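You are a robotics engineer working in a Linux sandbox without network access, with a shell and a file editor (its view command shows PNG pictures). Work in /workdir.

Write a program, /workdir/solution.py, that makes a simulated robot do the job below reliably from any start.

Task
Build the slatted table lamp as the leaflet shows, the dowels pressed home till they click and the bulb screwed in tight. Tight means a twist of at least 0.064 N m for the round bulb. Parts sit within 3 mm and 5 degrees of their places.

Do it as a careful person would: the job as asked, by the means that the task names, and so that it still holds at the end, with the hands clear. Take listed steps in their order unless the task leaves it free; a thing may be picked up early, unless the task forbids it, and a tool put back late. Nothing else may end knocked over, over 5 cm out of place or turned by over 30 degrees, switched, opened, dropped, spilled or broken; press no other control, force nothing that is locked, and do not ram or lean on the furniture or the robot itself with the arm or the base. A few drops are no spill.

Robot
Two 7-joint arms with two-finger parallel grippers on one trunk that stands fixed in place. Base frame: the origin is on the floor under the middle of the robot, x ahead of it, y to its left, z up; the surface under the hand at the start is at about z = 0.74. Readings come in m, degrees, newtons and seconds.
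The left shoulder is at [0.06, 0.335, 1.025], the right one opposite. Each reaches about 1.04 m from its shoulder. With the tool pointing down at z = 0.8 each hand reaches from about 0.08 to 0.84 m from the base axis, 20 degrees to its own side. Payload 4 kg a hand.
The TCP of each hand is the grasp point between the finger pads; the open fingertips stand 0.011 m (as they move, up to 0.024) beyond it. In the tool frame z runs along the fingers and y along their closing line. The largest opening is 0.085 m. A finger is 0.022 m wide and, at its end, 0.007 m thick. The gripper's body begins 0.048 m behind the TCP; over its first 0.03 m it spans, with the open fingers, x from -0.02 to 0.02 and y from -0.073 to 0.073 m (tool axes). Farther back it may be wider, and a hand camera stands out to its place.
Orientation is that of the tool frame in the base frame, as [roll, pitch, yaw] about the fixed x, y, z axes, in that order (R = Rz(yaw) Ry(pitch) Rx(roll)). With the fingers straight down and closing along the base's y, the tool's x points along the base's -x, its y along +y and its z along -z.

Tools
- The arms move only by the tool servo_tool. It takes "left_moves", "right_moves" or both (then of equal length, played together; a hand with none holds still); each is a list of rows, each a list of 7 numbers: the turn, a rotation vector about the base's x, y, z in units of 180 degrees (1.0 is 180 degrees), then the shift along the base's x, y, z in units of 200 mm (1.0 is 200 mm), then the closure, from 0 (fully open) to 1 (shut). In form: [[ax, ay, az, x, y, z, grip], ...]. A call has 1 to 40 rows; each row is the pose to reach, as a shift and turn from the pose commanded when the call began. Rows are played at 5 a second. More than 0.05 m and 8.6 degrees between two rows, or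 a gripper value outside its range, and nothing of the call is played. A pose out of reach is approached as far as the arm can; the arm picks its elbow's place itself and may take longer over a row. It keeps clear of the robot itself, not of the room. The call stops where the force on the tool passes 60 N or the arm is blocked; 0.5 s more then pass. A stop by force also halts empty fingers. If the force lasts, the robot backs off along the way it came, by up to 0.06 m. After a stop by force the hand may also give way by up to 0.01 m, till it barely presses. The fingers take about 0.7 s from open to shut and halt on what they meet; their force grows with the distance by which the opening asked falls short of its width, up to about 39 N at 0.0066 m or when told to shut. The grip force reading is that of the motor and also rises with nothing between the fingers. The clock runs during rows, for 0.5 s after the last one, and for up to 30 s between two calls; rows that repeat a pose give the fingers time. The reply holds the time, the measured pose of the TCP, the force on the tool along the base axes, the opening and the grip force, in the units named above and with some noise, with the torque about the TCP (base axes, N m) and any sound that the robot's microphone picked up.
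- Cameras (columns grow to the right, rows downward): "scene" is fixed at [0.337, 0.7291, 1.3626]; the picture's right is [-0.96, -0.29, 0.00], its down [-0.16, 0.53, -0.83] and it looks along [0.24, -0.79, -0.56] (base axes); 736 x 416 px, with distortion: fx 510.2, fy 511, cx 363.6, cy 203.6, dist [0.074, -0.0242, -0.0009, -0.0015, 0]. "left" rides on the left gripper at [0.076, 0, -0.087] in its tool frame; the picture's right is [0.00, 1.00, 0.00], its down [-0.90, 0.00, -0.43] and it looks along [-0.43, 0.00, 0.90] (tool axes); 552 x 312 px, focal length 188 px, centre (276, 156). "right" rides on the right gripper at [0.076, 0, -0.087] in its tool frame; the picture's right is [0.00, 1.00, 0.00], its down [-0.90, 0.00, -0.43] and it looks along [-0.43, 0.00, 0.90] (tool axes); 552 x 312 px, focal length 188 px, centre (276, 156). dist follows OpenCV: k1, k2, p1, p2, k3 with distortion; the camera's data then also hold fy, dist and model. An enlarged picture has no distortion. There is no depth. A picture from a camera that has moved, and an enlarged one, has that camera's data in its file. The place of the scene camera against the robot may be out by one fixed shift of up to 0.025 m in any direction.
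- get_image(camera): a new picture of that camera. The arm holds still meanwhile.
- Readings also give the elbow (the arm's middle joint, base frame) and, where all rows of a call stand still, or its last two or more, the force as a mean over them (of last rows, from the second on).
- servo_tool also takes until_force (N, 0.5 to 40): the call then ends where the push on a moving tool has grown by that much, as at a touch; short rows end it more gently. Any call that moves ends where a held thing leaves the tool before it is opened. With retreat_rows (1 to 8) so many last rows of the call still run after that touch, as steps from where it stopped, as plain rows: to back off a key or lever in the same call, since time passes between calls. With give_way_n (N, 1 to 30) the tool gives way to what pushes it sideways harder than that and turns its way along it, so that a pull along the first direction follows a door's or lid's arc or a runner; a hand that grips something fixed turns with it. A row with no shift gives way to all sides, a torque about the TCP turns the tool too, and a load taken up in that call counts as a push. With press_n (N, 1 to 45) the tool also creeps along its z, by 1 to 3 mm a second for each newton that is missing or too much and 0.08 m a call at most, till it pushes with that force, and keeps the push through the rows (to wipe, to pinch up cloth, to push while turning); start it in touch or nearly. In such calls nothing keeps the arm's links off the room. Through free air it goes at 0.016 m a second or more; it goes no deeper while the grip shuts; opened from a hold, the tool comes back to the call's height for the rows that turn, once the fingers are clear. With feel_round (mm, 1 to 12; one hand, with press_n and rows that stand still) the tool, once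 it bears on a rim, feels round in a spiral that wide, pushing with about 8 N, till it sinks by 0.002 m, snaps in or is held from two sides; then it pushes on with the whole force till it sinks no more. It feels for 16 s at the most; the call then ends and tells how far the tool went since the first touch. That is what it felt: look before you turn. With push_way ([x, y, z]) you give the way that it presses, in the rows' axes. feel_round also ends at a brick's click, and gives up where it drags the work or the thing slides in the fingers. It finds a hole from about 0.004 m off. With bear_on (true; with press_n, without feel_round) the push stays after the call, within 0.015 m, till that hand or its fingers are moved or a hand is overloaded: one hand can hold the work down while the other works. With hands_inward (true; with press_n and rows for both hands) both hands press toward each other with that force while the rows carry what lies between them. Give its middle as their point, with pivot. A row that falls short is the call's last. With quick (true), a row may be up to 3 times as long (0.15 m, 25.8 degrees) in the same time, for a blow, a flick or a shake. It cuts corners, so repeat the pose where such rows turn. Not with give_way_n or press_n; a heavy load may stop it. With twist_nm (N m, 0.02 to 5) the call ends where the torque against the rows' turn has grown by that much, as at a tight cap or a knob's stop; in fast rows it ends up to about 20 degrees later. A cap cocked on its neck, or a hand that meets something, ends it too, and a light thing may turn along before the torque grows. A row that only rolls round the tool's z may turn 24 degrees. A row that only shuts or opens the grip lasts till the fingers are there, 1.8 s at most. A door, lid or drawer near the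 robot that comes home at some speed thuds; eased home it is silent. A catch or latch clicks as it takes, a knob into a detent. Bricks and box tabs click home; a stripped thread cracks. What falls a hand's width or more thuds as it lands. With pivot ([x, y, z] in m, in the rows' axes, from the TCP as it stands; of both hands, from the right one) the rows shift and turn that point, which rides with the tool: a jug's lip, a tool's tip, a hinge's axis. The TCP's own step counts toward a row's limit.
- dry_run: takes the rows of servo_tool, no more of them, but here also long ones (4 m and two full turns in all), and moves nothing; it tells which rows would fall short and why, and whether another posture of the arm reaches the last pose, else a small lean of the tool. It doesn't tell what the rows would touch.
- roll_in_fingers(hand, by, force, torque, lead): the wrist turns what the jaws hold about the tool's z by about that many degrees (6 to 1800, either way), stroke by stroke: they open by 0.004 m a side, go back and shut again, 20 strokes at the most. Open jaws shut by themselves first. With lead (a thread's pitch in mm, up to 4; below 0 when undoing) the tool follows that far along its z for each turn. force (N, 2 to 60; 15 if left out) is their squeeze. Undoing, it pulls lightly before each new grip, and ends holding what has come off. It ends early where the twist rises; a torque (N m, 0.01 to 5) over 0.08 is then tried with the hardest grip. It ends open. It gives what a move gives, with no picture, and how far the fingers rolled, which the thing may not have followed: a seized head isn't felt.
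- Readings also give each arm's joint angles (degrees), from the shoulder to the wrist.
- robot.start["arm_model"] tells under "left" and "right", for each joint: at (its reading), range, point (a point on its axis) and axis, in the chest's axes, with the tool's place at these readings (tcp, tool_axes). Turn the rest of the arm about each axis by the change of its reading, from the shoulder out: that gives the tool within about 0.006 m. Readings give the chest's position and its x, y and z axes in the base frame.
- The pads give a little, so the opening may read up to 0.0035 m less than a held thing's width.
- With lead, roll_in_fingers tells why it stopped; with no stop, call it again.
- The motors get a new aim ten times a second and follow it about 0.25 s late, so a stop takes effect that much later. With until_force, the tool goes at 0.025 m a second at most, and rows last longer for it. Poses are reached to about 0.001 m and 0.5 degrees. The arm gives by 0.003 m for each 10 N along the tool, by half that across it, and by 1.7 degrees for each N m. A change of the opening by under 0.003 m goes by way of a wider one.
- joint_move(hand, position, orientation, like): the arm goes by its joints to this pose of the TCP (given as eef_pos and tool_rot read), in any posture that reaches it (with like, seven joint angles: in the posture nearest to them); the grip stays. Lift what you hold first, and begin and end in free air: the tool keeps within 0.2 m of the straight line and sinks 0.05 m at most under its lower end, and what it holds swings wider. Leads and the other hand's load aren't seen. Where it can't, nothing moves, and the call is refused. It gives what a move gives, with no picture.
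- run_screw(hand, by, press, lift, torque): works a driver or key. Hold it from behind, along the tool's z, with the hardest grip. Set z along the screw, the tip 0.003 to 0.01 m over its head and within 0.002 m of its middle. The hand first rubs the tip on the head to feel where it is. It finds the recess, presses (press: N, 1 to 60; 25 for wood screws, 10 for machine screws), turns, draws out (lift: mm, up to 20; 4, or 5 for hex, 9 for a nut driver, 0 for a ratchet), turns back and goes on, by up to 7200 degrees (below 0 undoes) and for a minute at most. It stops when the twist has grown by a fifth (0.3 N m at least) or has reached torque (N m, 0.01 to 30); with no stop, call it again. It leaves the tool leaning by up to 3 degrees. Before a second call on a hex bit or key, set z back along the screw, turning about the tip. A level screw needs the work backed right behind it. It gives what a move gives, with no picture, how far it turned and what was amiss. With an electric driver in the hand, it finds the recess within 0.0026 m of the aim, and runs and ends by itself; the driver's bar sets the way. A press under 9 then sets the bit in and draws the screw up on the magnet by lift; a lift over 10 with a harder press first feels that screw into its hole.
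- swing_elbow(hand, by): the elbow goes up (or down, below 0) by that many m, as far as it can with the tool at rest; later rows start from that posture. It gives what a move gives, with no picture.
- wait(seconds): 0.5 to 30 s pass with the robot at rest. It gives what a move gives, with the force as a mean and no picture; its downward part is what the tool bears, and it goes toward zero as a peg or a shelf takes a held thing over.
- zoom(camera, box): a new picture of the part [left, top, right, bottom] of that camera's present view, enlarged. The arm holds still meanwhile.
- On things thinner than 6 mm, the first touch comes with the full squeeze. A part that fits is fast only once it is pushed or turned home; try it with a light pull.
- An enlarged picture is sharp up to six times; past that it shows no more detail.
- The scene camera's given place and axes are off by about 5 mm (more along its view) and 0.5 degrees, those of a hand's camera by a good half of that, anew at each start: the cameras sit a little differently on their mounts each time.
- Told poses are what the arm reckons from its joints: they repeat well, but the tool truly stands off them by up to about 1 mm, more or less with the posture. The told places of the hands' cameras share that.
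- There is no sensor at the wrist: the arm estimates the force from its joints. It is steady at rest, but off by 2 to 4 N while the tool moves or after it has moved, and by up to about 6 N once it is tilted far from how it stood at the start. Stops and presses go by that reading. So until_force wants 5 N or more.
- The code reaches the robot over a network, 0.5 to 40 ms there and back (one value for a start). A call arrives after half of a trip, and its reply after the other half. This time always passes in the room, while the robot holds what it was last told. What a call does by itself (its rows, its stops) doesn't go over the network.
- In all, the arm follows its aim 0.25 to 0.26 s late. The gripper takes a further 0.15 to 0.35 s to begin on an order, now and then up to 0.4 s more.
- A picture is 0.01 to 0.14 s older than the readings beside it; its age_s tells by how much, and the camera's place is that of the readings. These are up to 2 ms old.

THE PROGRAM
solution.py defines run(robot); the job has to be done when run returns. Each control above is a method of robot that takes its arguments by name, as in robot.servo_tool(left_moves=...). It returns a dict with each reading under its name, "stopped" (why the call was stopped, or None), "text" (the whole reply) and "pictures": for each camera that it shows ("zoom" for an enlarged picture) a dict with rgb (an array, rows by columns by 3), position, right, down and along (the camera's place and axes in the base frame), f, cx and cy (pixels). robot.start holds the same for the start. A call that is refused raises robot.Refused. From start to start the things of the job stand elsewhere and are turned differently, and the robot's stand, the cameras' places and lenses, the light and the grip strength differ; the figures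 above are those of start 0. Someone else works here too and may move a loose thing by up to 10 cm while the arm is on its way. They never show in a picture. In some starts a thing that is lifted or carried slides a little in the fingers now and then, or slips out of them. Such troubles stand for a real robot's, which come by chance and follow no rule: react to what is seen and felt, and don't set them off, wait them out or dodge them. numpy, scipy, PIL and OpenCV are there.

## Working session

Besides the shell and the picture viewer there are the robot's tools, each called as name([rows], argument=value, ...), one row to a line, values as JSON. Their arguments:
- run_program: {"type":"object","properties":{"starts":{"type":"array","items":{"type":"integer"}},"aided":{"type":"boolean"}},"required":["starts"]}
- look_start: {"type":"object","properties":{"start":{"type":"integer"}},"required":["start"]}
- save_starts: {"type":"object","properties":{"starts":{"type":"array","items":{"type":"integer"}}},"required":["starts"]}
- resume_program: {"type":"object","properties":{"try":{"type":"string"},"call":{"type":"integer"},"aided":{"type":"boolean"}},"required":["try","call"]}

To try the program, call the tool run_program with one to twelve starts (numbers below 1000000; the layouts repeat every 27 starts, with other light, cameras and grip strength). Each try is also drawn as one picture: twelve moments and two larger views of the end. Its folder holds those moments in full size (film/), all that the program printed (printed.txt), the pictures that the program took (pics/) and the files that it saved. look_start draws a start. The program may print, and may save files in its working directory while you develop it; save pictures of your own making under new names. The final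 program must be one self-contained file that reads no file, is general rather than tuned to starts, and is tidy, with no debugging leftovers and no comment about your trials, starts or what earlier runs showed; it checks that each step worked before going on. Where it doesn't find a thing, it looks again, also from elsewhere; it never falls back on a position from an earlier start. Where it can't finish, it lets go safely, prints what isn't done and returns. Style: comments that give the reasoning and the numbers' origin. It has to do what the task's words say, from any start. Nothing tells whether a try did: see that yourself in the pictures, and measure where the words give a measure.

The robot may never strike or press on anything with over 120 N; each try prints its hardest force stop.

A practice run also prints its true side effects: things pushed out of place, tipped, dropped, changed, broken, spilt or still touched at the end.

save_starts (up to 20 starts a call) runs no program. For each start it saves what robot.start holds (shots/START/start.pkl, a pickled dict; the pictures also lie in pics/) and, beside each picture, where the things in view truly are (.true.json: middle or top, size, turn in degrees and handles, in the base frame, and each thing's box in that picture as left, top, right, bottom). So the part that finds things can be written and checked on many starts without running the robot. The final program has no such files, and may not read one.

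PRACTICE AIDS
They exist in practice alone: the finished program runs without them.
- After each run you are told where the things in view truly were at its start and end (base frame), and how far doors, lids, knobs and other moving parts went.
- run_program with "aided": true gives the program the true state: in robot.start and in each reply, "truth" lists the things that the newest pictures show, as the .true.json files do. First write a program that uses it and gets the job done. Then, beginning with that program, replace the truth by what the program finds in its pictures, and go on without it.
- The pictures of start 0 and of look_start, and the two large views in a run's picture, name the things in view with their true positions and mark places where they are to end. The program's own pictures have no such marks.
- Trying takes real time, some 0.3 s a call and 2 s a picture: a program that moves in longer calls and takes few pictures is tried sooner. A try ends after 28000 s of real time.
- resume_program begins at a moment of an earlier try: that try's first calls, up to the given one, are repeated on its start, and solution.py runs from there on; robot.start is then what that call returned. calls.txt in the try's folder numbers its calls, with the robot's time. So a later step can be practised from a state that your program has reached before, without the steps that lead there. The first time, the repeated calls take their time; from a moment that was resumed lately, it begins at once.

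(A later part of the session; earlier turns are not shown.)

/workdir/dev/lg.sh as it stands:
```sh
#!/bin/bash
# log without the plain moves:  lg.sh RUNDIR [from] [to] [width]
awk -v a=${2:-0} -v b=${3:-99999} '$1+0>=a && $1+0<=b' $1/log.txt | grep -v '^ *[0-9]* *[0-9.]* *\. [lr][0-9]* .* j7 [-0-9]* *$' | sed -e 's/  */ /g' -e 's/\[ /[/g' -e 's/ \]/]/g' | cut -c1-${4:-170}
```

View /tmp/m.png

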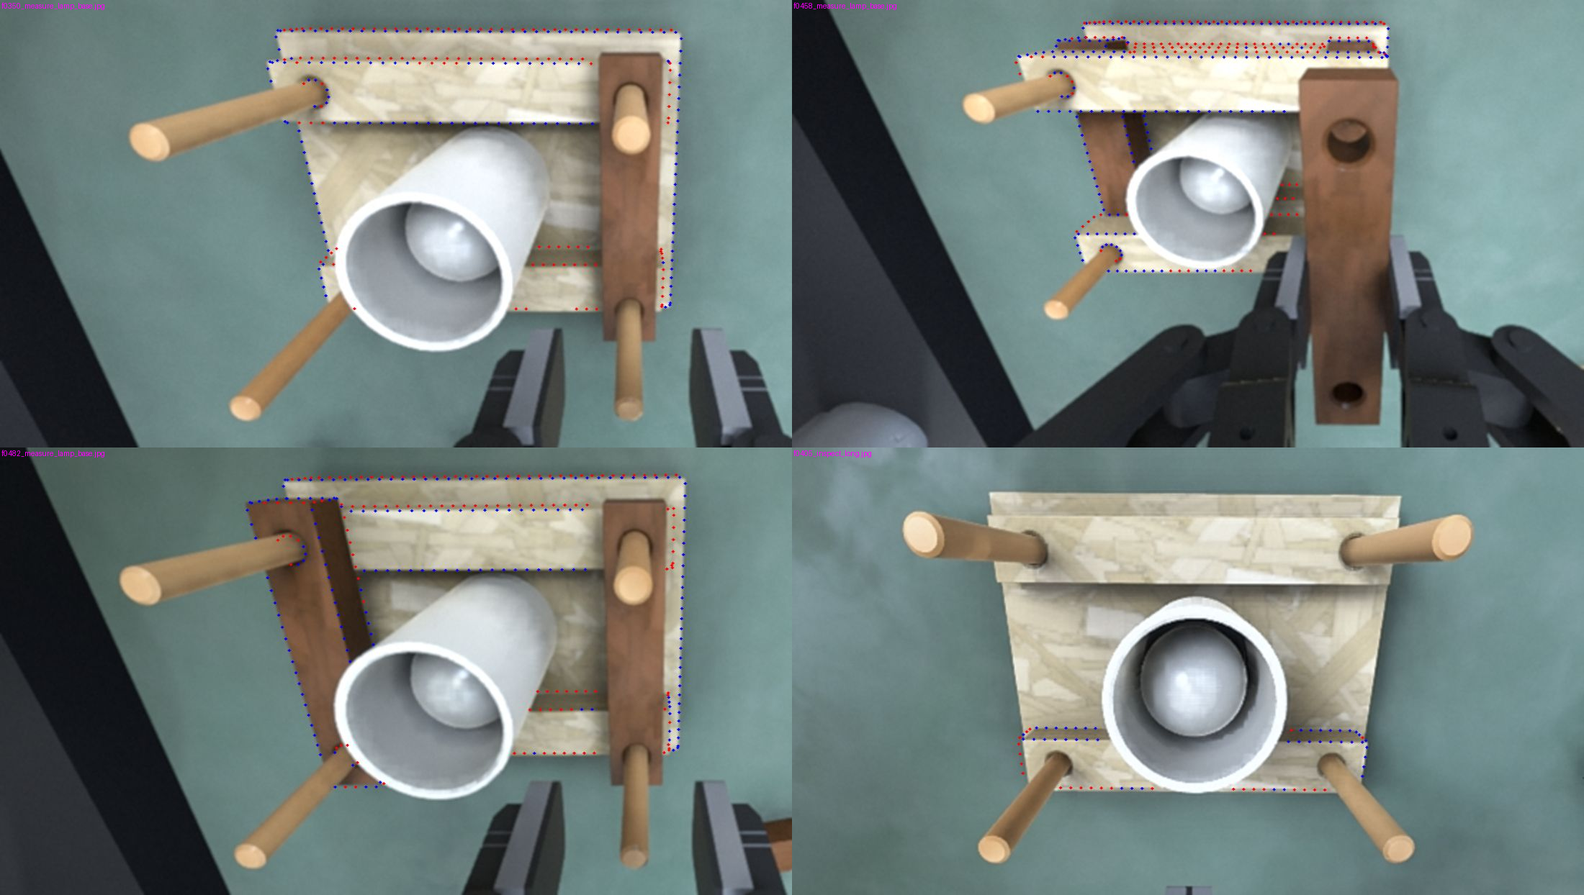

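```bash
cd /workdir; for s in 2 3 7 10; do echo == $s; bash dev/lg.sh runs/011_start$s | sed -n '/STEP 4/,$p' | grep 'pick\|measure_load\|u12\|FIT inspect' | head -7|cut -c1-130; done;  bash dev/lg.sh runs/011_start8 | grep 'measure_load base'; bash dev/lg.sh runs/011_start10 | grep 'measure_load tube'
```

```text
== 2
 162 311.6 > pick left bulb at [680.9 63.2 776.] grip [0. 0. 59.1] lean 0/0 yaw -45/-56 spare 14
 176 334.4 FIT measure_load bulb share 0.79 n 52 moved [0.2 -0.4 2.3] [0.4 0.4 -0.] err [-0.1 -0.1 0.9] tilt 0.2/0
 178 339.4 FIT measure_load bulb share 0.62 n 52 moved [2.9 -4.8 4.2] [4.7 2.9 -0.8] err [2.7 -5. 5.3] tilt 5.7/0
 178 339.4 FIT measure_load bulb share 0.65 n 52 moved [4. -6.1 7.] [5.2 3.5 -0.4] err [3.8 -6.3 8.] tilt 6.5/0
 183 346.8 . l10u12 [446.7 15.5 842.9] [-180. -7. -56.] F [-2.1 0.2 10.7] w39.6 j7 -17 
 187 350.4 FIT measure_load bulb share 0.78 n 46 moved [0.1 0.2 -0.1] [0.1 -0.2 0.2] err [3.8 -4.6 8.6] tilt 0.2/7
 189 353.7 . l9u12 [445.3 16.7 843.1] [180. -6. -56.] F [0.4 0.3 1.] w39.6 j7 -16 STOP row 8 
== 3
 235 445.9 > pick left bulb at [500. 220. 776.] grip [0. 0. 59.1] lean 0/0 yaw -30/-60 spare 14
 247 465.6 FIT measure_load bulb share 0.76 n 51 moved [-0.8 -0.2 -0.1] [0.6 0.2 -0.] err [0.2 -0.7 0.5] tilt 0.7/0
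 249 470.6 FIT measure_load bulb share 0.65 n 48 moved [4.1 -7.5 9.4] [6.3 3.5 0.2] err [3.8 -9.1 9.9] tilt 7.1/1
 254 477.9 . l9u12 [536.6 27.2 845.1] [-180. -8. -60.] F [1.2 1.1 2.2] w39.7 j7 22 STOP row 8 
 257 480.4 FIT measure_load bulb share 0.67 n 46 moved [-0.7 1.1 -2.2] [-1.8 -1. -0.] err [2.9 -6.3 8.1] tilt 2.4/9
 259 484.5 . l10u12 [537.8 26.5 845.2] [180. -6. -60.] F [0.5 -1.1 -0.7] w39.7 j7 22 STOP row 10
 262 486.9 FIT measure_load bulb share 0.70 n 47 moved [1.1 -1.8 2.2] [-0.4 0.1 0.] err [3.7 -7.4 10.8] tilt 0.6/9
== 7
 181 359.5 > pick left bulb at [692.4 93.6 776.] grip [0. 0. 59.1] lean 0/0 yaw -45/-71 spare 14
 194 382.1 FIT measure_load bulb share 0.83 n 52 moved [0.8 -0.6 -0.] [0.8 -0.4 -0.] err [-0.1 0.6 0.8] tilt 1.1/1
 196 387.1 FIT measure_load bulb share 0.78 n 51 moved [0.2 0.2 -0.3] [-0.7 -0.2 -0.] err [0.6 0.6 0.6] tilt 0.8/1
 198 390.6 . l9u12 [479.3 -100.7 847.1] [179. -0. -71.] F [0.3 -1.3 0.1] w39.7 j7 4 
 199 391.9 . l4u12 [479.4 -100.3 843.7] [180. -0. -71.] F [-1.7 0.2 3.9] w39.7 j7 4 
 204 397.8 FIT inspect bulb share 0.57 n 30 moved [-0.2 -0.4 8.9] [0.3 -0.2 0.1] err [0.1 -0.2 -0.1] tilt 0.3/0
== 10
 227 437.2 > pick right bulb at [686.5 -183.8 776.] grip [0. 0. 59.1] lean 0/0 yaw 30/60 spare 14
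 244 468.6 FIT measure_load bulb share 0.87 n 52 moved [-0.1 -0.7 -0.2] [-0.4 0.5 0.] err [-0.5 -0. -0.3] tilt 0.6/0
 246 473.6 FIT measure_load bulb share 0.61 n 51 moved [-0.2 0.6 0.2] [1.2 -0.7 -0.] err [-0.4 0.4 0.1] tilt 1.7/1
 246 473.6 FIT measure_load bulb share 0.57 n 51 moved [4.3 8.1 10.1] [-6.1 3.3 0.1] err [4.1 8. 10.] tilt 6.7/1
 251 480.5 FIT measure_load bulb share 0.84 n 51 moved [0.3 0. 0.4] [0.1 -0. 0.1] err [-0. -0.5 -0.3] tilt 0.2/1
 257 496.6 > pick right bulb at [685.9 -184.5 776.] grip [0. 0. 59.1] lean 0/0 yaw 30/60 spare 14
 275 522.2 FIT measure_load bulb share 0.83 n 52 moved [0.4 0.5 -0.6] [-0.8 0.7 0.] err [-0.5 -0.2 0.4] tilt 0.9/0
 95 206.6 FIT measure_load base share 0.31 n 160 moved [0.7 1.2 -1.8] [4. -1.2 -0.1] err [-0.3 -0.2 0.5] yaw -4.0 tilt 4.2/1
 95 206.6 FIT measure_load base share 0.40 n 160 moved [0.7 1.3 -1.5] [3.9 -0.7 0.6] err [-0.3 -0.1 0.8] yaw -3.3 tilt 4.1/1
 98 208.8 FIT measure_load base share 0.26 n 159 moved [1. 1. -1.7] [3. -2.3 0.3] err [-0.5 0.1 0.7] yaw -3.4 tilt 4.0/1
 98 208.8 FIT measure_load base share 0.30 n 159 moved [-3.8 -2.8 -3.7] [4.7 -4. -0.6] err [-5.3 -3.7 -1.3] yaw -4.2 tilt 6.4/1
 122 261.5 FIT measure_load base share 0.91 n 159 moved [-0.1 -0.5 -1.] [0.4 -0.5 -0.7] err [-0.7 -1.5 -1.2] yaw 0.4 tilt 0.7/1
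 315 657.4 FIT measure_load tube shade share 0.66 n 110 moved [-0.5 -0.9 0.] [0.8 0.3 0.4] err [-0.7 -0.8 0.7] tilt 0.8/0
 317 660.4 FIT measure_load tube shade share 0.61 n 108 moved [0.4 -0.4 -0.3] [-0.2 -0.1 0.1] err [-0.5 -1.2 -0.] tilt 0.5/1
 317 660.4 FIT measure_load tube shade share 0.61 n 108 moved [0.4 -0.4 -0.3] [-0.2 -0.1 0.1] err [-0.4 -1.2 -0.] tilt 0.5/1
 321 664.1 FIT measure_load tube shade share 0.95 n 108 moved [0.1 0.2 -0.5] [-0.2 -0.1 0.7] err [-0.5 -1. -0.4] tilt 0.3/1
 348 706.3 FIT measure_load tube shade share 0.66 n 109 moved [-0.1 -0.8 0.4] [0.4 -0.2 0.5] err [-0. -0.7 0.2] tilt 0.5/1
 350 709.3 FIT measure_load tube shade share 0.62 n 106 moved [-0.2 0.3 0.3] [-0.1 -0.2 0.] err [-0.5 -0.5 0.] tilt 0.4/0
```

```bash
cd /workdir && wc -l src/*.py && cat src/10_head.py src/20_pose.py src/30_shapes.py
```

```text
   18 src/10_head.py
   67 src/20_pose.py
  182 src/30_shapes.py
  186 src/40_vision.py
  159 src/50_detect.py
  202 src/60_arm.py
  111 src/70_plan.py
  543 src/80_job.py
 1468 total
from collections import namedtuple
from contextlib import suppress
from functools import cached_property, lru_cache
from itertools import chain, combinations, islice, product

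import cv2
import numpy as np
from numpy.linalg import inv, norm
from scipy.optimize import least_squares
from scipy.spatial import ConvexHull, cKDTree
from scipy.spatial.transform import Rotation

MM = 0.001
X, Y, UP = np.eye(3)
TABLE = 0.74                                # height of the table top
WORK_AREA = ((0.27, 1.0), (-0.72, 0.62))    # the part of the table that the arms can serve


# ---------------------------------------------------------------- poses (4 x 4 matrices)

def pose(xyz=(0, 0, 0), turn=(0, 0, 0)):
    """A pose from a position and a rotation vector in degrees."""
    T = np.eye(4)
    T[:3, :3] = Rotation.from_rotvec(np.array(turn, float), degrees=True).as_matrix()
    T[:3, 3] = xyz
    return T


def flat(x, y, z, yaw=0.0):
    return pose((x, y, z), (0, 0, yaw))


def turned(axis, angle):
    return pose(turn=np.eye(3)['xyz'.index(axis)] * angle)


def raised(T, dz):
    return pose((0, 0, dz)) @ T


def apply(T, points):
    return np.asarray(points) @ T[:3, :3].T + T[:3, 3]


def rotvec(R):
    return Rotation.from_matrix(R[:3, :3]).as_rotvec(degrees=True)


def heading(v):
    return np.degrees(np.arctan2(v[..., 1], v[..., 0]))


def wrap(angle, period=360):
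    return (angle + period / 2) % period - period / 2


def unit(v):
    return v / np.maximum(norm(v, axis=-1, keepdims=True), 1e-12)


def swing(a, b):
    """The rotation vector of the shortest turn from direction a to direction b."""
    axis = np.cross(a, b)
    return unit(axis) * np.degrees(np.arctan2(norm(axis), np.dot(a, b)))


def tool_pose(xyz, yaw, lean=(0, 0, 0)):
    """Fingers down and the camera's side towards yaw, then leaned by a rotation vector."""
    return pose(xyz, lean) @ turned('z', yaw) @ turned('x', 180)


def tool_yaw(T):
    """The yaw that tool_pose was given; also for an array of poses."""
    return np.degrees(np.arctan2(T[..., 1, 0] + T[..., 0, 1], T[..., 0, 0] - T[..., 1, 1]))


def tool_lean(T):
    return swing(-UP, T[:3, 2])


def backed(T, distance):
    """A tool pose drawn back along the fingers."""
    return T @ pose((0, 0, -distance))


# ---------------------------------------------------------------- shapes

def block(x, y, z):
    """Corners of a box; each side is a (from, to) in mm, or a size about the origin."""
    return MM * np.array(list(product(*[s if np.ndim(s) else (-s / 2, s / 2) for s in (x, y, z)])))


def circle(radius, z, centre=(0, 0), count=24):
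    a = np.arange(count) * 2 * np.pi / count
    return MM * np.c_[centre[0] + radius * np.cos(a), centre[1] + radius * np.sin(a), 0 * a + z]


def lathe(*profile):
    """Corners of a round body from its (radius, height) pairs in mm."""
    return np.vstack([circle(radius, z) for radius, z in profile])


def chop(pairs, step=5 * MM):
    """Lines, given by their ends, cut into short pieces: an array of pieces x 2 x 3."""
    cuts = [np.linspace(a, b, max(1, round(norm(b - a) / step)) + 1) for a, b in pairs]
    return np.concatenate([np.stack([c[:-1], c[1:]], 1) for c in cuts])


def loop(corners):
    return chop(zip(corners, np.roll(corners, 1, 0)))


def box_edges(corners):
    return chop((a, b) for a, b in combinations(corners, 2) if np.sum(a != b) == 1)


def hole_rims(centres, radius, *heights):
    return [loop(circle(radius, z, centre, 12)) for centre in centres for z in heights]


class Shape:
    """Convex solids, which hide and obstruct, and the sharp edges that show on them.

    The outline of a round solid depends on the viewpoint, so it is worked out per picture.
    """

    def __init__(self, name, blocks=(), rounds=(), edges=()):
        self.name, self.blocks, self.rounds, self.solids = name, blocks, rounds, [*blocks, *rounds]
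        self.edges = np.concatenate([np.zeros((0, 2, 3)), *edges])
        hulls = [ConvexHull(corners) for corners in self.solids]
        self.planes = [np.unique(hull.equations.round(6), axis=0) for hull in hulls]
        skin = np.vstack([chop(hull.points[np.vstack([hull.simplices[:, :2], hull.simplices[:, 1:]])])
                          .reshape(-1, 3) for hull in hulls] + self.solids)
        self.skin = skin[np.unique((skin / (3 * MM)).round(), axis=0, return_index=True)[1]]
        self.corners = np.vstack(self.solids)
        self.middle = (self.corners.min(0) + self.corners.max(0)) / 2
        self.radius = norm(self.corners - self.middle, axis=1).max()

    def plus(self, other, T):
        """This shape with another one built in at the pose T. Round parts have too much play
        to tell where the whole is, so they hide and obstruct but bring no lines."""
        return Shape(self.name, [*self.blocks, *[apply(T, corners) for corners in other.solids]], self.rounds,
                     [self.edges] + ([] if other.rounds else [apply(T, other.edges)]))


class Thing:
    """A shape at a pose in the base frame."""

    def __init__(self, shape, T):
        self.shape, self.T = shape, T

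    @property
    def name(self):
        return self.shape.name

    @property
    def skin(self):
        return apply(self.T, self.shape.skin)

    @property
    def middle(self):
        return apply(self.T, self.shape.middle)

    @property
    def corners(self):
        return apply(self.T, self.shape.corners)

    def lines(self, eye):
        """Pieces of the sharp edges and of the outlines seen from eye, hidden ones included."""
        pieces = [apply(self.T, self.shape.edges)]
        for corners in self.shape.rounds:
            corners = apply(self.T, corners)
            view = apply(inv(pose(eye, swing(UP, unit(corners.mean(0) - eye)))), corners)
            rim = cv2.convexHull(np.float32(view[:, :2] / view[:, 2:]), returnPoints=False)
            pieces.append(loop(corners[rim[:, 0]]))
        return np.concatenate(pieces)

    def hides(self, points, eye, grow):
        """Which points this thing, grown all round, hides. The lens's own housing doesn't."""
        local = inv(self.T)
        far = apply(local, points)
        near = apply(local, eye + 0.03 * unit(points - eye))
        hidden = np.zeros(len(points), bool)
        passing = norm(np.cross(unit(near - far), self.shape.middle - far), axis=1)
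        rays = np.flatnonzero(passing < self.shape.radius + grow)
        for planes in self.shape.planes if len(rays) else ():
            # A ray hits a convex solid if it has entered every face before it leaves one.
            a, b = (end[rays] @ planes[:, :3].T + planes[:, 3] - grow for end in (far, near))
            crossing = a / np.where(a == b, 1e-12, a - b)
            enters = np.where(a >= b, crossing, 0).max(1, initial=0)
            leaves = np.where(a < b, crossing, 1).min(1, initial=1)
            hidden[rays] |= enters < leaves
        return hidden

    def distance(self, points):
        """Least distance of the points from this thing; short rather than long at corners."""
        local = apply(inv(self.T), points)
        local = local[norm(local - self.shape.middle, axis=1) < self.shape.radius + FAR]
        return min((local @ planes[:, :3].T + planes[:, 3]).max(1).min(initial=FAR)
                   for planes in self.shape.planes)


def upright(thing):
    return abs(thing.T[2, 2]) > 0.9


FAR = 0.07      # gaps wider than this are not told apart


def gap(thing, others):
    """The narrowest gap between a thing and the others; below zero where they overlap."""
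    gaps, skin = [FAR], thing.skin
    for other in others:
        if norm(other.middle - thing.middle) < other.shape.radius + thing.shape.radius + FAR:
            gaps += [other.distance(skin), thing.distance(other.skin)]
    return min(gaps)


def slat(name, length):
    body, holes = block(length, 24, (0, 22)), [(s * (length / 2 - 17), 0) for s in (-1, 1)]
    return Shape(name, [body], edges=[box_edges(body), *hole_rims(holes, 5.6, 0, 22)])


# The kit, measured in close-up pictures (mm). A part's origin is the middle of its underside.
HOLES = list(product((-65, 65), (-45, 45)))
BASE = Shape('base', [block(176, 136, (0, 26))], [lathe((24, 26), (24, 33)), lathe((17, 26), (17, 56))],
             [box_edges(block(176, 136, (0, 26))), *hole_rims(HOLES, 5.2, 26)])
DOWEL = Shape('dowel', rounds=[lathe((3.8, 0), (5, 1.5), (5, 128.5), (3.8, 130))])
BULB = Shape('bulb', rounds=[
    lathe(*[(20 * np.cos(a), 52 + 20 * np.sin(a)) for a in np.radians(range(-50, 90, 15))]),
    lathe((12.7, 0), (12.7, 20), (14.5, 36))])
TUBE = Shape('tube shade', rounds=[lathe((28, 0), (28, 104))],
             edges=[loop(circle(r, z)) for r in (24.8, 28) for z in (0, 104)])
LONG, SHORT = slat('long slat', 164), slat('short slat', 124)
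FRAME = Shape('frame', [block(164, side, (0, 18)) for side in ((-62, -34), (34, 62))]
              + [block(side, 124, (0, 18)) for side in ((-82, -54), (54, 82))],
              edges=[box_edges(block(164, 124, (0, 18))), box_edges(block(108, 68, (0, 18))),
                     *hole_rims(HOLES, 5.6, 0, 18)])

ROUND = (DOWEL, BULB, TUBE)
RACK = Shape('rack', [block(250, 52, (0, 26))], edges=[box_edges(block(250, 52, (0, 26)))])


def fingertip(opening):
    """How far the fingertips stand beyond the TCP: each finger swings on a 57 mm link."""
    return np.sqrt(0.0571 ** 2 - (opening / 2 - 0.0049) ** 2) - 0.032


@lru_cache(None)
def gripper(opening_mm):
    """The hand in its tool frame, from the data sheet and side views by the other hand (mm)."""
    pad, tip = opening_mm / 2, fingertip(opening_mm * MM) / MM
    pieces = [
        [block(22, (pad, pad + 7), (tip - 40, tip)), block(22, (pad, pad + 13), (tip - 40, tip - 10))],
        [block(39, (pad + 1, pad + 13), (tip - 48, tip - 40)), block(39, (6, 19), (-88, -78))],
        [block(27, (pad + 7, pad + 28), (tip - 54, tip - 45)), block(27, (30, 69), (-82, -70))]]
    fingers = [np.vstack(piece) * (1, side, 1) for piece in pieces for side in (-1, 1)]
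    palm = np.vstack([block(30, 44, (-60, -50)), block(34, 92, (-105, -80))])
    return Shape('hand', fingers + [
        palm, lathe((42, -100), (45, -300))[::2], block((-57, -30), 40, (-130, -85)),
        block((55, 100), 40, (-125, -85)), block((30, 85), 100, (-185, -135))])


def hand_at(T, opening):
    return Thing(gripper(round(opening / MM)), T)
```

```bash
cd /workdir && cat src/40_vision.py src/50_detect.py
```

```text
# ---------------------------------------------------------------- fitting shapes to pictures

EDGE = 0.12     # a step in colour of this share of the brightness is an edge rather than grain


class Picture:
    """A hand camera's picture. in_front is the hand and its load as they stood for it."""

    def __init__(self, data, arm, in_front):
        self.rgb, self.arm, self.in_front = np.float32(data['rgb']), arm, in_front
        self.f, self.centre = data['f'], np.array([data['cx'], data['cy']])
        self.size = np.array(self.rgb.shape[1::-1])
        self.told = pose(data['position'])
        self.told[:3, :3] = np.transpose([data[axis] for axis in ('right', 'down', 'along')])
        # Brightness and two colour differences; red against green tells wood from the table.
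        mix = np.float32([[1 / 3, 1 / 3, 1 / 3], [2, -2, 0], [0, -1, 1]])
        self.colour = cv2.GaussianBlur(self.rgb @ mix.T, (0, 0), 0.6)

    @property
    def T(self):
        return self.told @ self.arm.mount

    def project(self, points, T=None):
        local = apply(inv(self.T if T is None else T), points)
        return self.centre + self.f * local[..., :2] / np.maximum(local[..., 2:], 1e-3)

    def shows(self, points, others=()):
        """Which points lie within the picture and behind none of the others."""
        pixels = self.project(points)
        shown = ((pixels > 2) & (pixels < self.size - 3)).all(-1)
        for other in others:
            shown &= ~other.hides(points, self.T[:3, 3], 1.5 * MM)
        return shown

    @cached_property
    def foreground(self):
        """Per pixel: +1 on a thing, -1 on the table, 0 where the hand is in the way.

        Every part is redder than the table, in shadow and in glare too; white parts that
        burn out lose their colour, but are far brighter.
        """
        u, v = np.meshgrid(*[np.arange(1.5, n, 4) for n in self.size])
        rays = np.stack([u - self.centre[0], v - self.centre[1], 0 * u + self.f], -1) @ self.T[:3, :3].T
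        eye = self.T[:3, 3]
        spots = (eye + rays * (eye[2] - TABLE) / np.maximum(-rays[..., 2:], 1)).reshape(-1, 3)
        hand = np.any([thing.hides(spots, eye, 2 * MM) for thing in self.in_front], 0)
        table = (~hand & inside(spots)).reshape(u.shape)
        logs = np.log(cv2.GaussianBlur(self.rgb, (0, 0), 0.8) + 8)
        red, bright = logs[..., 0] - logs[..., 1], logs.mean(2)
        red, bright = (a - np.percentile(a[2::4, 2::4][table], 40) for a in (red, bright))
        sure = np.clip(np.maximum((red - 0.06) / 0.03, (bright - 0.55) / 0.1), -1, 1)
        return np.float32(sure * cv2.resize(np.float32(~hand).reshape(u.shape), self.size))


def inside(points, margin=0.0):
    low, high = np.transpose(WORK_AREA)
    return ((points[..., :2] > low + margin) & (points[..., :2] < high - margin)).all(-1)


class Trace:
    """The lines of a thing that a picture should show, and the edges that it does show there."""

    def __init__(self, thing, picture, others):
        self.picture, eye = picture, picture.T[:3, 3]
        lines = thing.lines(eye)
        length = norm(np.diff(picture.project(lines), axis=1)[:, 0], axis=1)
        lines = lines[picture.shows(lines.mean(1)) & (length > 1)]
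        # Shrunk, a thing doesn't hide its own edges; grown, another one hides doubtful ones.
        for other in {thing, *others, *picture.in_front}:
            lines = lines[~other.hides(lines.mean(1), eye, -0.5 * MM if other is thing else 1.5 * MM)]
        self.lines, self.points = lines, lines.mean(1)
        self.mm = MM * picture.f / norm(self.points - eye, axis=1)      # pixels per mm

    def scan(self, shift, reach):
        """Edge strength across each shifted line, in half pixels as far as reach pixels."""
        a, b = self.picture.project(apply(shift, self.lines)).transpose(1, 0, 2)
        self.pixels, self.normals = (a + b) / 2, unit(b - a)[:, ::-1] * (1, -1)
        steps = np.arange(-2 * np.ceil(reach) - 2, 2 * np.ceil(reach) + 3) / 2
        across = self.normals[:, None] * steps[:, None]
        colour = np.mean([cv2.remap(self.picture.colour, np.float32((a + w * (b - a))[:, None] + across),
                                    None, cv2.INTER_LINEAR, borderMode=cv2.BORDER_REPLICATE)
                          for w in (1 / 6, 1 / 2, 5 / 6)], 0)
        brightness = colour[..., :1].mean(1) + 15
        return steps[2:-2], norm(colour[:, 4:] - colour[:, :-4], axis=2) / brightness

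    def offsets(self, shift, camera=None):
        """How far the shifted lines stand across those of the last scan, in pixels."""
        pixels = self.picture.project(apply(shift, self.points), camera)
        return np.sum((pixels - self.pixels) * self.normals, 1)

    def match(self, shift, gate):
        """Pair each shifted line with the best edge within about gate mm, if there is one."""
        width = np.maximum(gate * self.mm, 1.2)[:, None]
        steps, strength = self.scan(shift, width.max() + 1)
        before, here, after = strength[:, :-2], strength[:, 1:-1], strength[:, 2:]
        where = steps[1:-1] + (after - before) / np.maximum(4 * (2 * here - before - after), 1e-6)
        peak = (here >= before) & (here > after) & (here > EDGE) & (np.abs(where) < width)
        merit = np.where(peak, here / (here + EDGE) * (1 - 0.5 * (where / width) ** 2), 0)
        self.found = peak.any(1)
        self.edges = where[np.arange(len(where)), merit.argmax(1)]

    def misfit(self, shift, camera=None):
        """Distances from the paired edges, in units of their scatter (0.4 pixels + 0.2 mm)."""
        return ((self.offsets(shift, camera) - self.edges) / (0.4 + 0.2 * self.mm))[self.found]


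def freedoms(frame, lever, **reach):
    """A function from numbers (mm) to a small motion along (xyz) and about (XYZ) frame's axes.

    The keywords name the freedoms and say how many mm each may be out. A turn is counted by
    the way that it moves a point lever metres from the frame's origin.
    """
    columns, back = ['xyzXYZ'.index(name) for name in reach], inv(frame)

    def motion(numbers):
        twist = np.zeros(6)
        twist[columns] = MM * np.asarray(numbers)
        return frame @ pose(twist[:3], np.degrees(twist[3:] / lever)) @ back

    motion.reach = np.array(list(reach.values()), float)
    return motion


def sliding(thing, reach=12):
    """What a thing on the table can do. Turning a round one about its axis changes nothing."""
    turn = {} if thing.shape in ROUND and upright(thing) else {'Z': reach}
    return freedoms(pose(thing.middle), thing.shape.radius, x=reach, y=reach, **turn)


def fit(thing, pictures, others, motion):
    """Find the motion that lays a thing's lines on the edges seen.

    Returns the motion, the share of the lines that then lie on an edge, and their number.
    """
    traces = [Trace(thing, picture, others) for picture in pictures]
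    traces = [trace for trace in traces if len(trace.lines) > 3]
    numbers, reach = 0 * motion.reach, motion.reach
    if not traces:
        return np.eye(4), 0.0, 0
    # Parallel edges lie a few mm apart, so a whole grid of the wider freedoms is tried first.
    while reach.max() > 1.5:
        step = np.where(reach > 1.5, reach / 7, 0)
        grid = np.array(list(product(*[s * np.arange(-7, 8) if s else [0] for s in step])))
        votes = -norm((numbers + grid) / motion.reach, axis=1)
        for trace in traces:
            steps, strength = trace.scan(motion(numbers), 1.8 * reach.max() * trace.mm.max())
            slack = 1 + 2 * round(step.max() * trace.mm.mean())
            strength = cv2.dilate(np.float32(strength ** 2 / (strength ** 2 + EDGE ** 2)), np.ones((1, slack)))
            rates = np.array([trace.offsets(motion(numbers + one)) for one in np.eye(len(numbers))])
            cells = np.clip(2 * (grid @ rates - steps[0]) + 0.5, 0, len(steps) - 1).astype(int)
            votes += strength[np.arange(len(strength)), cells].sum(1)
        numbers, reach = numbers + grid[votes.argmax()], 1.5 * step
    # Then each line is drawn to its edge; what the picture leaves open stays as it is.
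    for gate in (1.5, 0.8):
        start = numbers
        for trace in traces:
            trace.match(motion(start), gate)
        numbers = start + least_squares(lambda more: np.concatenate(
            [more, (start + more) / motion.reach, *[t.misfit(motion(start + more)) for t in traces]]),
            0 * start, loss='cauchy', max_nfev=8).x
    for trace in traces:
        trace.match(motion(numbers), 0.8)
    found = np.concatenate([trace.found for trace in traces])
    return motion(numbers), found.mean(), len(found)


def calibrate(arm, pictures, thing):
    """Find how the camera sits on its mount, from views of one thing from several sides.

    The told place is out by some 3 mm and 0.3 degrees: hence the lever of 3 mm / 0.3 degrees.
    """
    slide, mount = sliding(thing), freedoms(np.eye(4), 0.57, **dict.fromkeys('xyzXYZ', 3))
    arm.mount, numbers = np.eye(4), np.zeros(9)
    traces = [Trace(thing, picture, []) for picture in pictures]
    shifts = [fit(thing, [picture], [], slide)[0] for picture in pictures]
    for gate in (2.0, 1.2, 1.0):
        for trace, shift in zip(traces, shifts):
            trace.match(shift, gate)
        numbers = least_squares(lambda n: np.concatenate(
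            [n[:6]] + [t.misfit(slide(n[6:]), t.picture.told @ mount(n[:6])) for t in traces]),
            numbers, loss='soft_l1', f_scale=2).x
        arm.mount, shifts = mount(numbers[:6]), [slide(numbers[6:])] * len(traces)
    thing.T = shifts[0] @ thing.T
    return np.concatenate([trace.found for trace in traces]).mean()


# ---------------------------------------------------------------- finding things on the table

CELL = 3 * MM
GRID = np.stack(np.meshgrid(*[np.arange(*span, CELL) for span in WORK_AREA], [0.0], indexing='ij'), -1)[:, :, 0]


def lying(shape, axis, angle):
    """The pose of a shape tipped over, resting on z = 0 with its middle over the origin."""
    tipped = Thing(shape, turned(axis, angle))
    return pose((*-tipped.middle[:2], -tipped.corners[:, 2].min())) @ tipped.T


# How each thing can rest, the heights (mm) at which it then fills its footprint, and the turn
# after which it looks the same. The first posture is the one in which it is delivered.
# Big things come first, as small ones fit onto them too. A standing dowel has too small a
# footprint; it is looked for along the rack.
POSTURES = {
    'base': [(np.eye(4), (0, 26), 180)],
    'rack': [(np.eye(4), (0, 26), 180)],
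    'frame': [(np.eye(4), (0, 18), 180)],
    'tube shade': [(np.eye(4), (0, 104), 0), (lying(TUBE, 'y', 90), (26,), 180)],
    'long slat': [(np.eye(4), (0, 22), 180), (lying(LONG, 'x', 90), (0, 22), 180)],
    'short slat': [(np.eye(4), (0, 22), 180), (lying(SHORT, 'x', 90), (0, 22), 180)],
    'bulb': [(np.eye(4), (52,), 0), (lying(BULB, 'y', 82), (18,), 360)],
    'dowel': [(pose((0, 0, 6 * MM)), None, 0), (lying(DOWEL, 'y', 90), (5,), 180)],
}


def plan_view(pictures, heights, known):
    """Per cell of the table: towards +1 if something fills it at all these heights, else -1.

    Where a known thing covers the view, that is weak evidence that nothing else is there.
    """
    total, weight = 0.0, 1e-3
    for picture in pictures:
        seen = picture.foreground.copy()
        for thing in known:
            for corners in thing.shape.solids:
                corners = apply(thing.T, corners)
                if picture.shows(corners).any():
                    outline = cv2.convexHull(np.int32(picture.project(corners).clip(-3000, 3000).round()))
                    cv2.polylines(cv2.fillConvexPoly(seen, outline, -0.3), [outline], True, -0.3, 3)
        layers = [cv2.remap(seen, np.float32(picture.project(GRID + UP * (TABLE + h * MM))),
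                            None, cv2.INTER_LINEAR) for h in heights]
        # Steep views count most: flat ones are coarse, and tall things cover much of them.
        steep = unit(picture.T[:3, 3] - GRID - UP * TABLE)[..., 2] ** 4
        total = total + steep * np.min(layers, 0)
        weight = weight + steep * np.abs(np.min(layers, 0))
    return np.float32(total / (weight + 0.05))


def footprint(thing):
    """The cells round the origin that a thing covers."""
    half = int(norm(thing.corners[:, :2], axis=1).max() / CELL) + 5
    mask = np.zeros((2 * half + 1,) * 2, np.uint8)
    for corners in thing.shape.solids:
        cells = apply(thing.T, corners)[:, 1::-1] / CELL * 8 + half * 8 + 3.5
        mask = np.maximum(mask, cv2.resize(cv2.fillConvexPoly(
            np.zeros(np.multiply(mask.shape, 8), np.uint8), cv2.convexHull(np.int32(cells.round())), 255),
            mask.shape, interpolation=cv2.INTER_AREA))
    return np.float32(mask) / 255


def likely_places(shape, posture, pictures, known):
    """Where a footprint is filled and the 9 mm round it are bare table, the best first."""
    rest, heights, period = posture
    plan = plan_view(pictures, heights, known)
    yaws, scores = np.arange(0, period or 1, 5), []
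    for yaw in yaws:
        core = footprint(Thing(shape, turned('z', yaw) @ rest))
        band = cv2.dilate(core, cv2.getStructuringElement(cv2.MORPH_ELLIPSE, (7, 7))) - core
        scores.append(cv2.filter2D(plan, -1, (core / core.sum() - band / band.sum()) / 2,
                                   borderType=cv2.BORDER_CONSTANT))
    best, turn = np.max(scores, 0), np.argmax(scores, 0)
    peaks = np.argwhere((best == cv2.dilate(best, np.ones((5, 5)))) & (best > 0.25))
    for cell in sorted(map(tuple, peaks), key=lambda cell: -best[cell]):
        yield Thing(shape, flat(*GRID[cell][:2], TABLE, yaws[turn[cell]]) @ rest)


def emptiness(thing, picture):
    """The share of a thing's skin in view through which the picture shows the table."""
    skin = thing.skin
    pixels = picture.project(skin[picture.shows(skin, picture.in_front)]).round().astype(int)
    seen = cv2.dilate(picture.foreground, np.ones((3, 3)))[pixels[:, 1], pixels[:, 0]]
    return np.sum(seen < -0.8) / max(len(seen), 0.3 * len(skin))


def judge(thing, pictures, known):
    """Fit a guess to the two pictures that show it best; returns the evidence for it, or 0."""
    shown = {p: p.shows(thing.skin[::5], [*known, *p.in_front]).mean() for p in pictures}
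    if max(shown.values()) < 0.5:
        return 0
    views = sorted(pictures, key=lambda p: shown[p] / norm(p.T[:3, 3] - thing.middle) ** 3)[-2:]
    shift, share, count = fit(thing, views, known, sliding(thing, 10))
    thing.T = shift @ thing.T
    real = share > 0.68 and count > 12 and max(emptiness(thing, view) for view in views) < 0.14
    return (share - 0.55) * count if real else 0


def overlap(a, b):
    """Whether the footprints of two things share more than rough fits may (150 mm2)."""
    outlines = [[cv2.convexHull(np.float32(apply(thing.T, corners)[:, :2] / MM))
                 for corners in thing.shape.solids] for thing in (a, b)]
    return any(cv2.intersectConvexConvex(p, q)[0] > 150 for p, q in product(*outlines))


def room_for(thing, known, clutter):
    """Things don't overlap, but for a standing dowel, which needs a hole on the rack's axis."""
    near = [k for k in known if norm(k.middle - thing.middle) < k.shape.radius + thing.shape.radius]
    if thing.shape is DOWEL and upright(thing):
        return gap(thing, [k for k in near if k.shape is not RACK]) > 10 * MM and any(
            (np.abs(apply(inv(k.T), thing.middle)[:2]) < (0.12, 0.008)).all()
            for k in near if k.shape is RACK)
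    return (not any(overlap(thing, k) for k in near)
            and (norm(clutter[:, :2] - thing.middle[:2], axis=1) > 9 * MM).all())


def discover(shapes, pictures, known, clutter):
    """Look in wide pictures for things of these shapes, beside those that are known.

    Fallen things are looked for only once the clutter is mapped, as it has look-alikes.
    """
    found = []
    for name, postures in POSTURES.items():
        wanted, guesses = [shape for shape in shapes if shape.name == name], []
        for posture in postures[:2 if len(clutter) else 1] if wanted else ():
            if posture[1] is None:
                guesses += [Thing(DOWEL, rack.T @ pose(x * X) @ posture[0]) for rack in known + found
                            if rack.shape is RACK for x in np.arange(-0.105, 0.11, 0.015)]
                continue
            places = likely_places(wanted[0], posture, pictures, known + found)
            guesses += islice((g for g in places if room_for(g, known + found, clutter)), 4 * len(wanted) + 6)
        # From afar a slat on its side looks much like an upright one, which is the likelier.
        merits = [judge(guess, pictures, known + found) * (1 if upright(guess) else 0.7)
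                  for guess in guesses]
        for i in np.argsort(merits)[::-1]:
            if wanted and merits[i] > 0 and room_for(guesses[i], known + found, clutter):
                found.append(guesses[i])
                wanted.pop()
    return found


def map_clutter(pictures, known):
    """Points that fill whatever is neither bare table nor a known thing.

    Its height can't be seen. The tallest such thing is the leaflet, which leans back from its
    foot, rising 1.3 mm per mm to 0.25 m; all clutter is taken to do so, from 20 mm on.
    """
    taken = cv2.morphologyEx(np.uint8(plan_view(pictures, (0,), known) > -0.05),
                             cv2.MORPH_OPEN, np.ones((5, 5)))
    depth = np.zeros(taken.shape)
    for row in range(1, len(taken)):
        depth[row] = taken[row] * (depth[row - 1] + CELL)
    cells, tops = GRID[::3, ::3][taken[::3, ::3] > 0], depth[::3, ::3][taken[::3, ::3] > 0]
    tops = np.minimum(0.02 + 1.3 * tops, 0.25)
    return np.vstack([(cells + UP * (TABLE + tops - down)[:, None])[tops > down]
                      for down in np.arange(0, 0.25, 0.02)])
```

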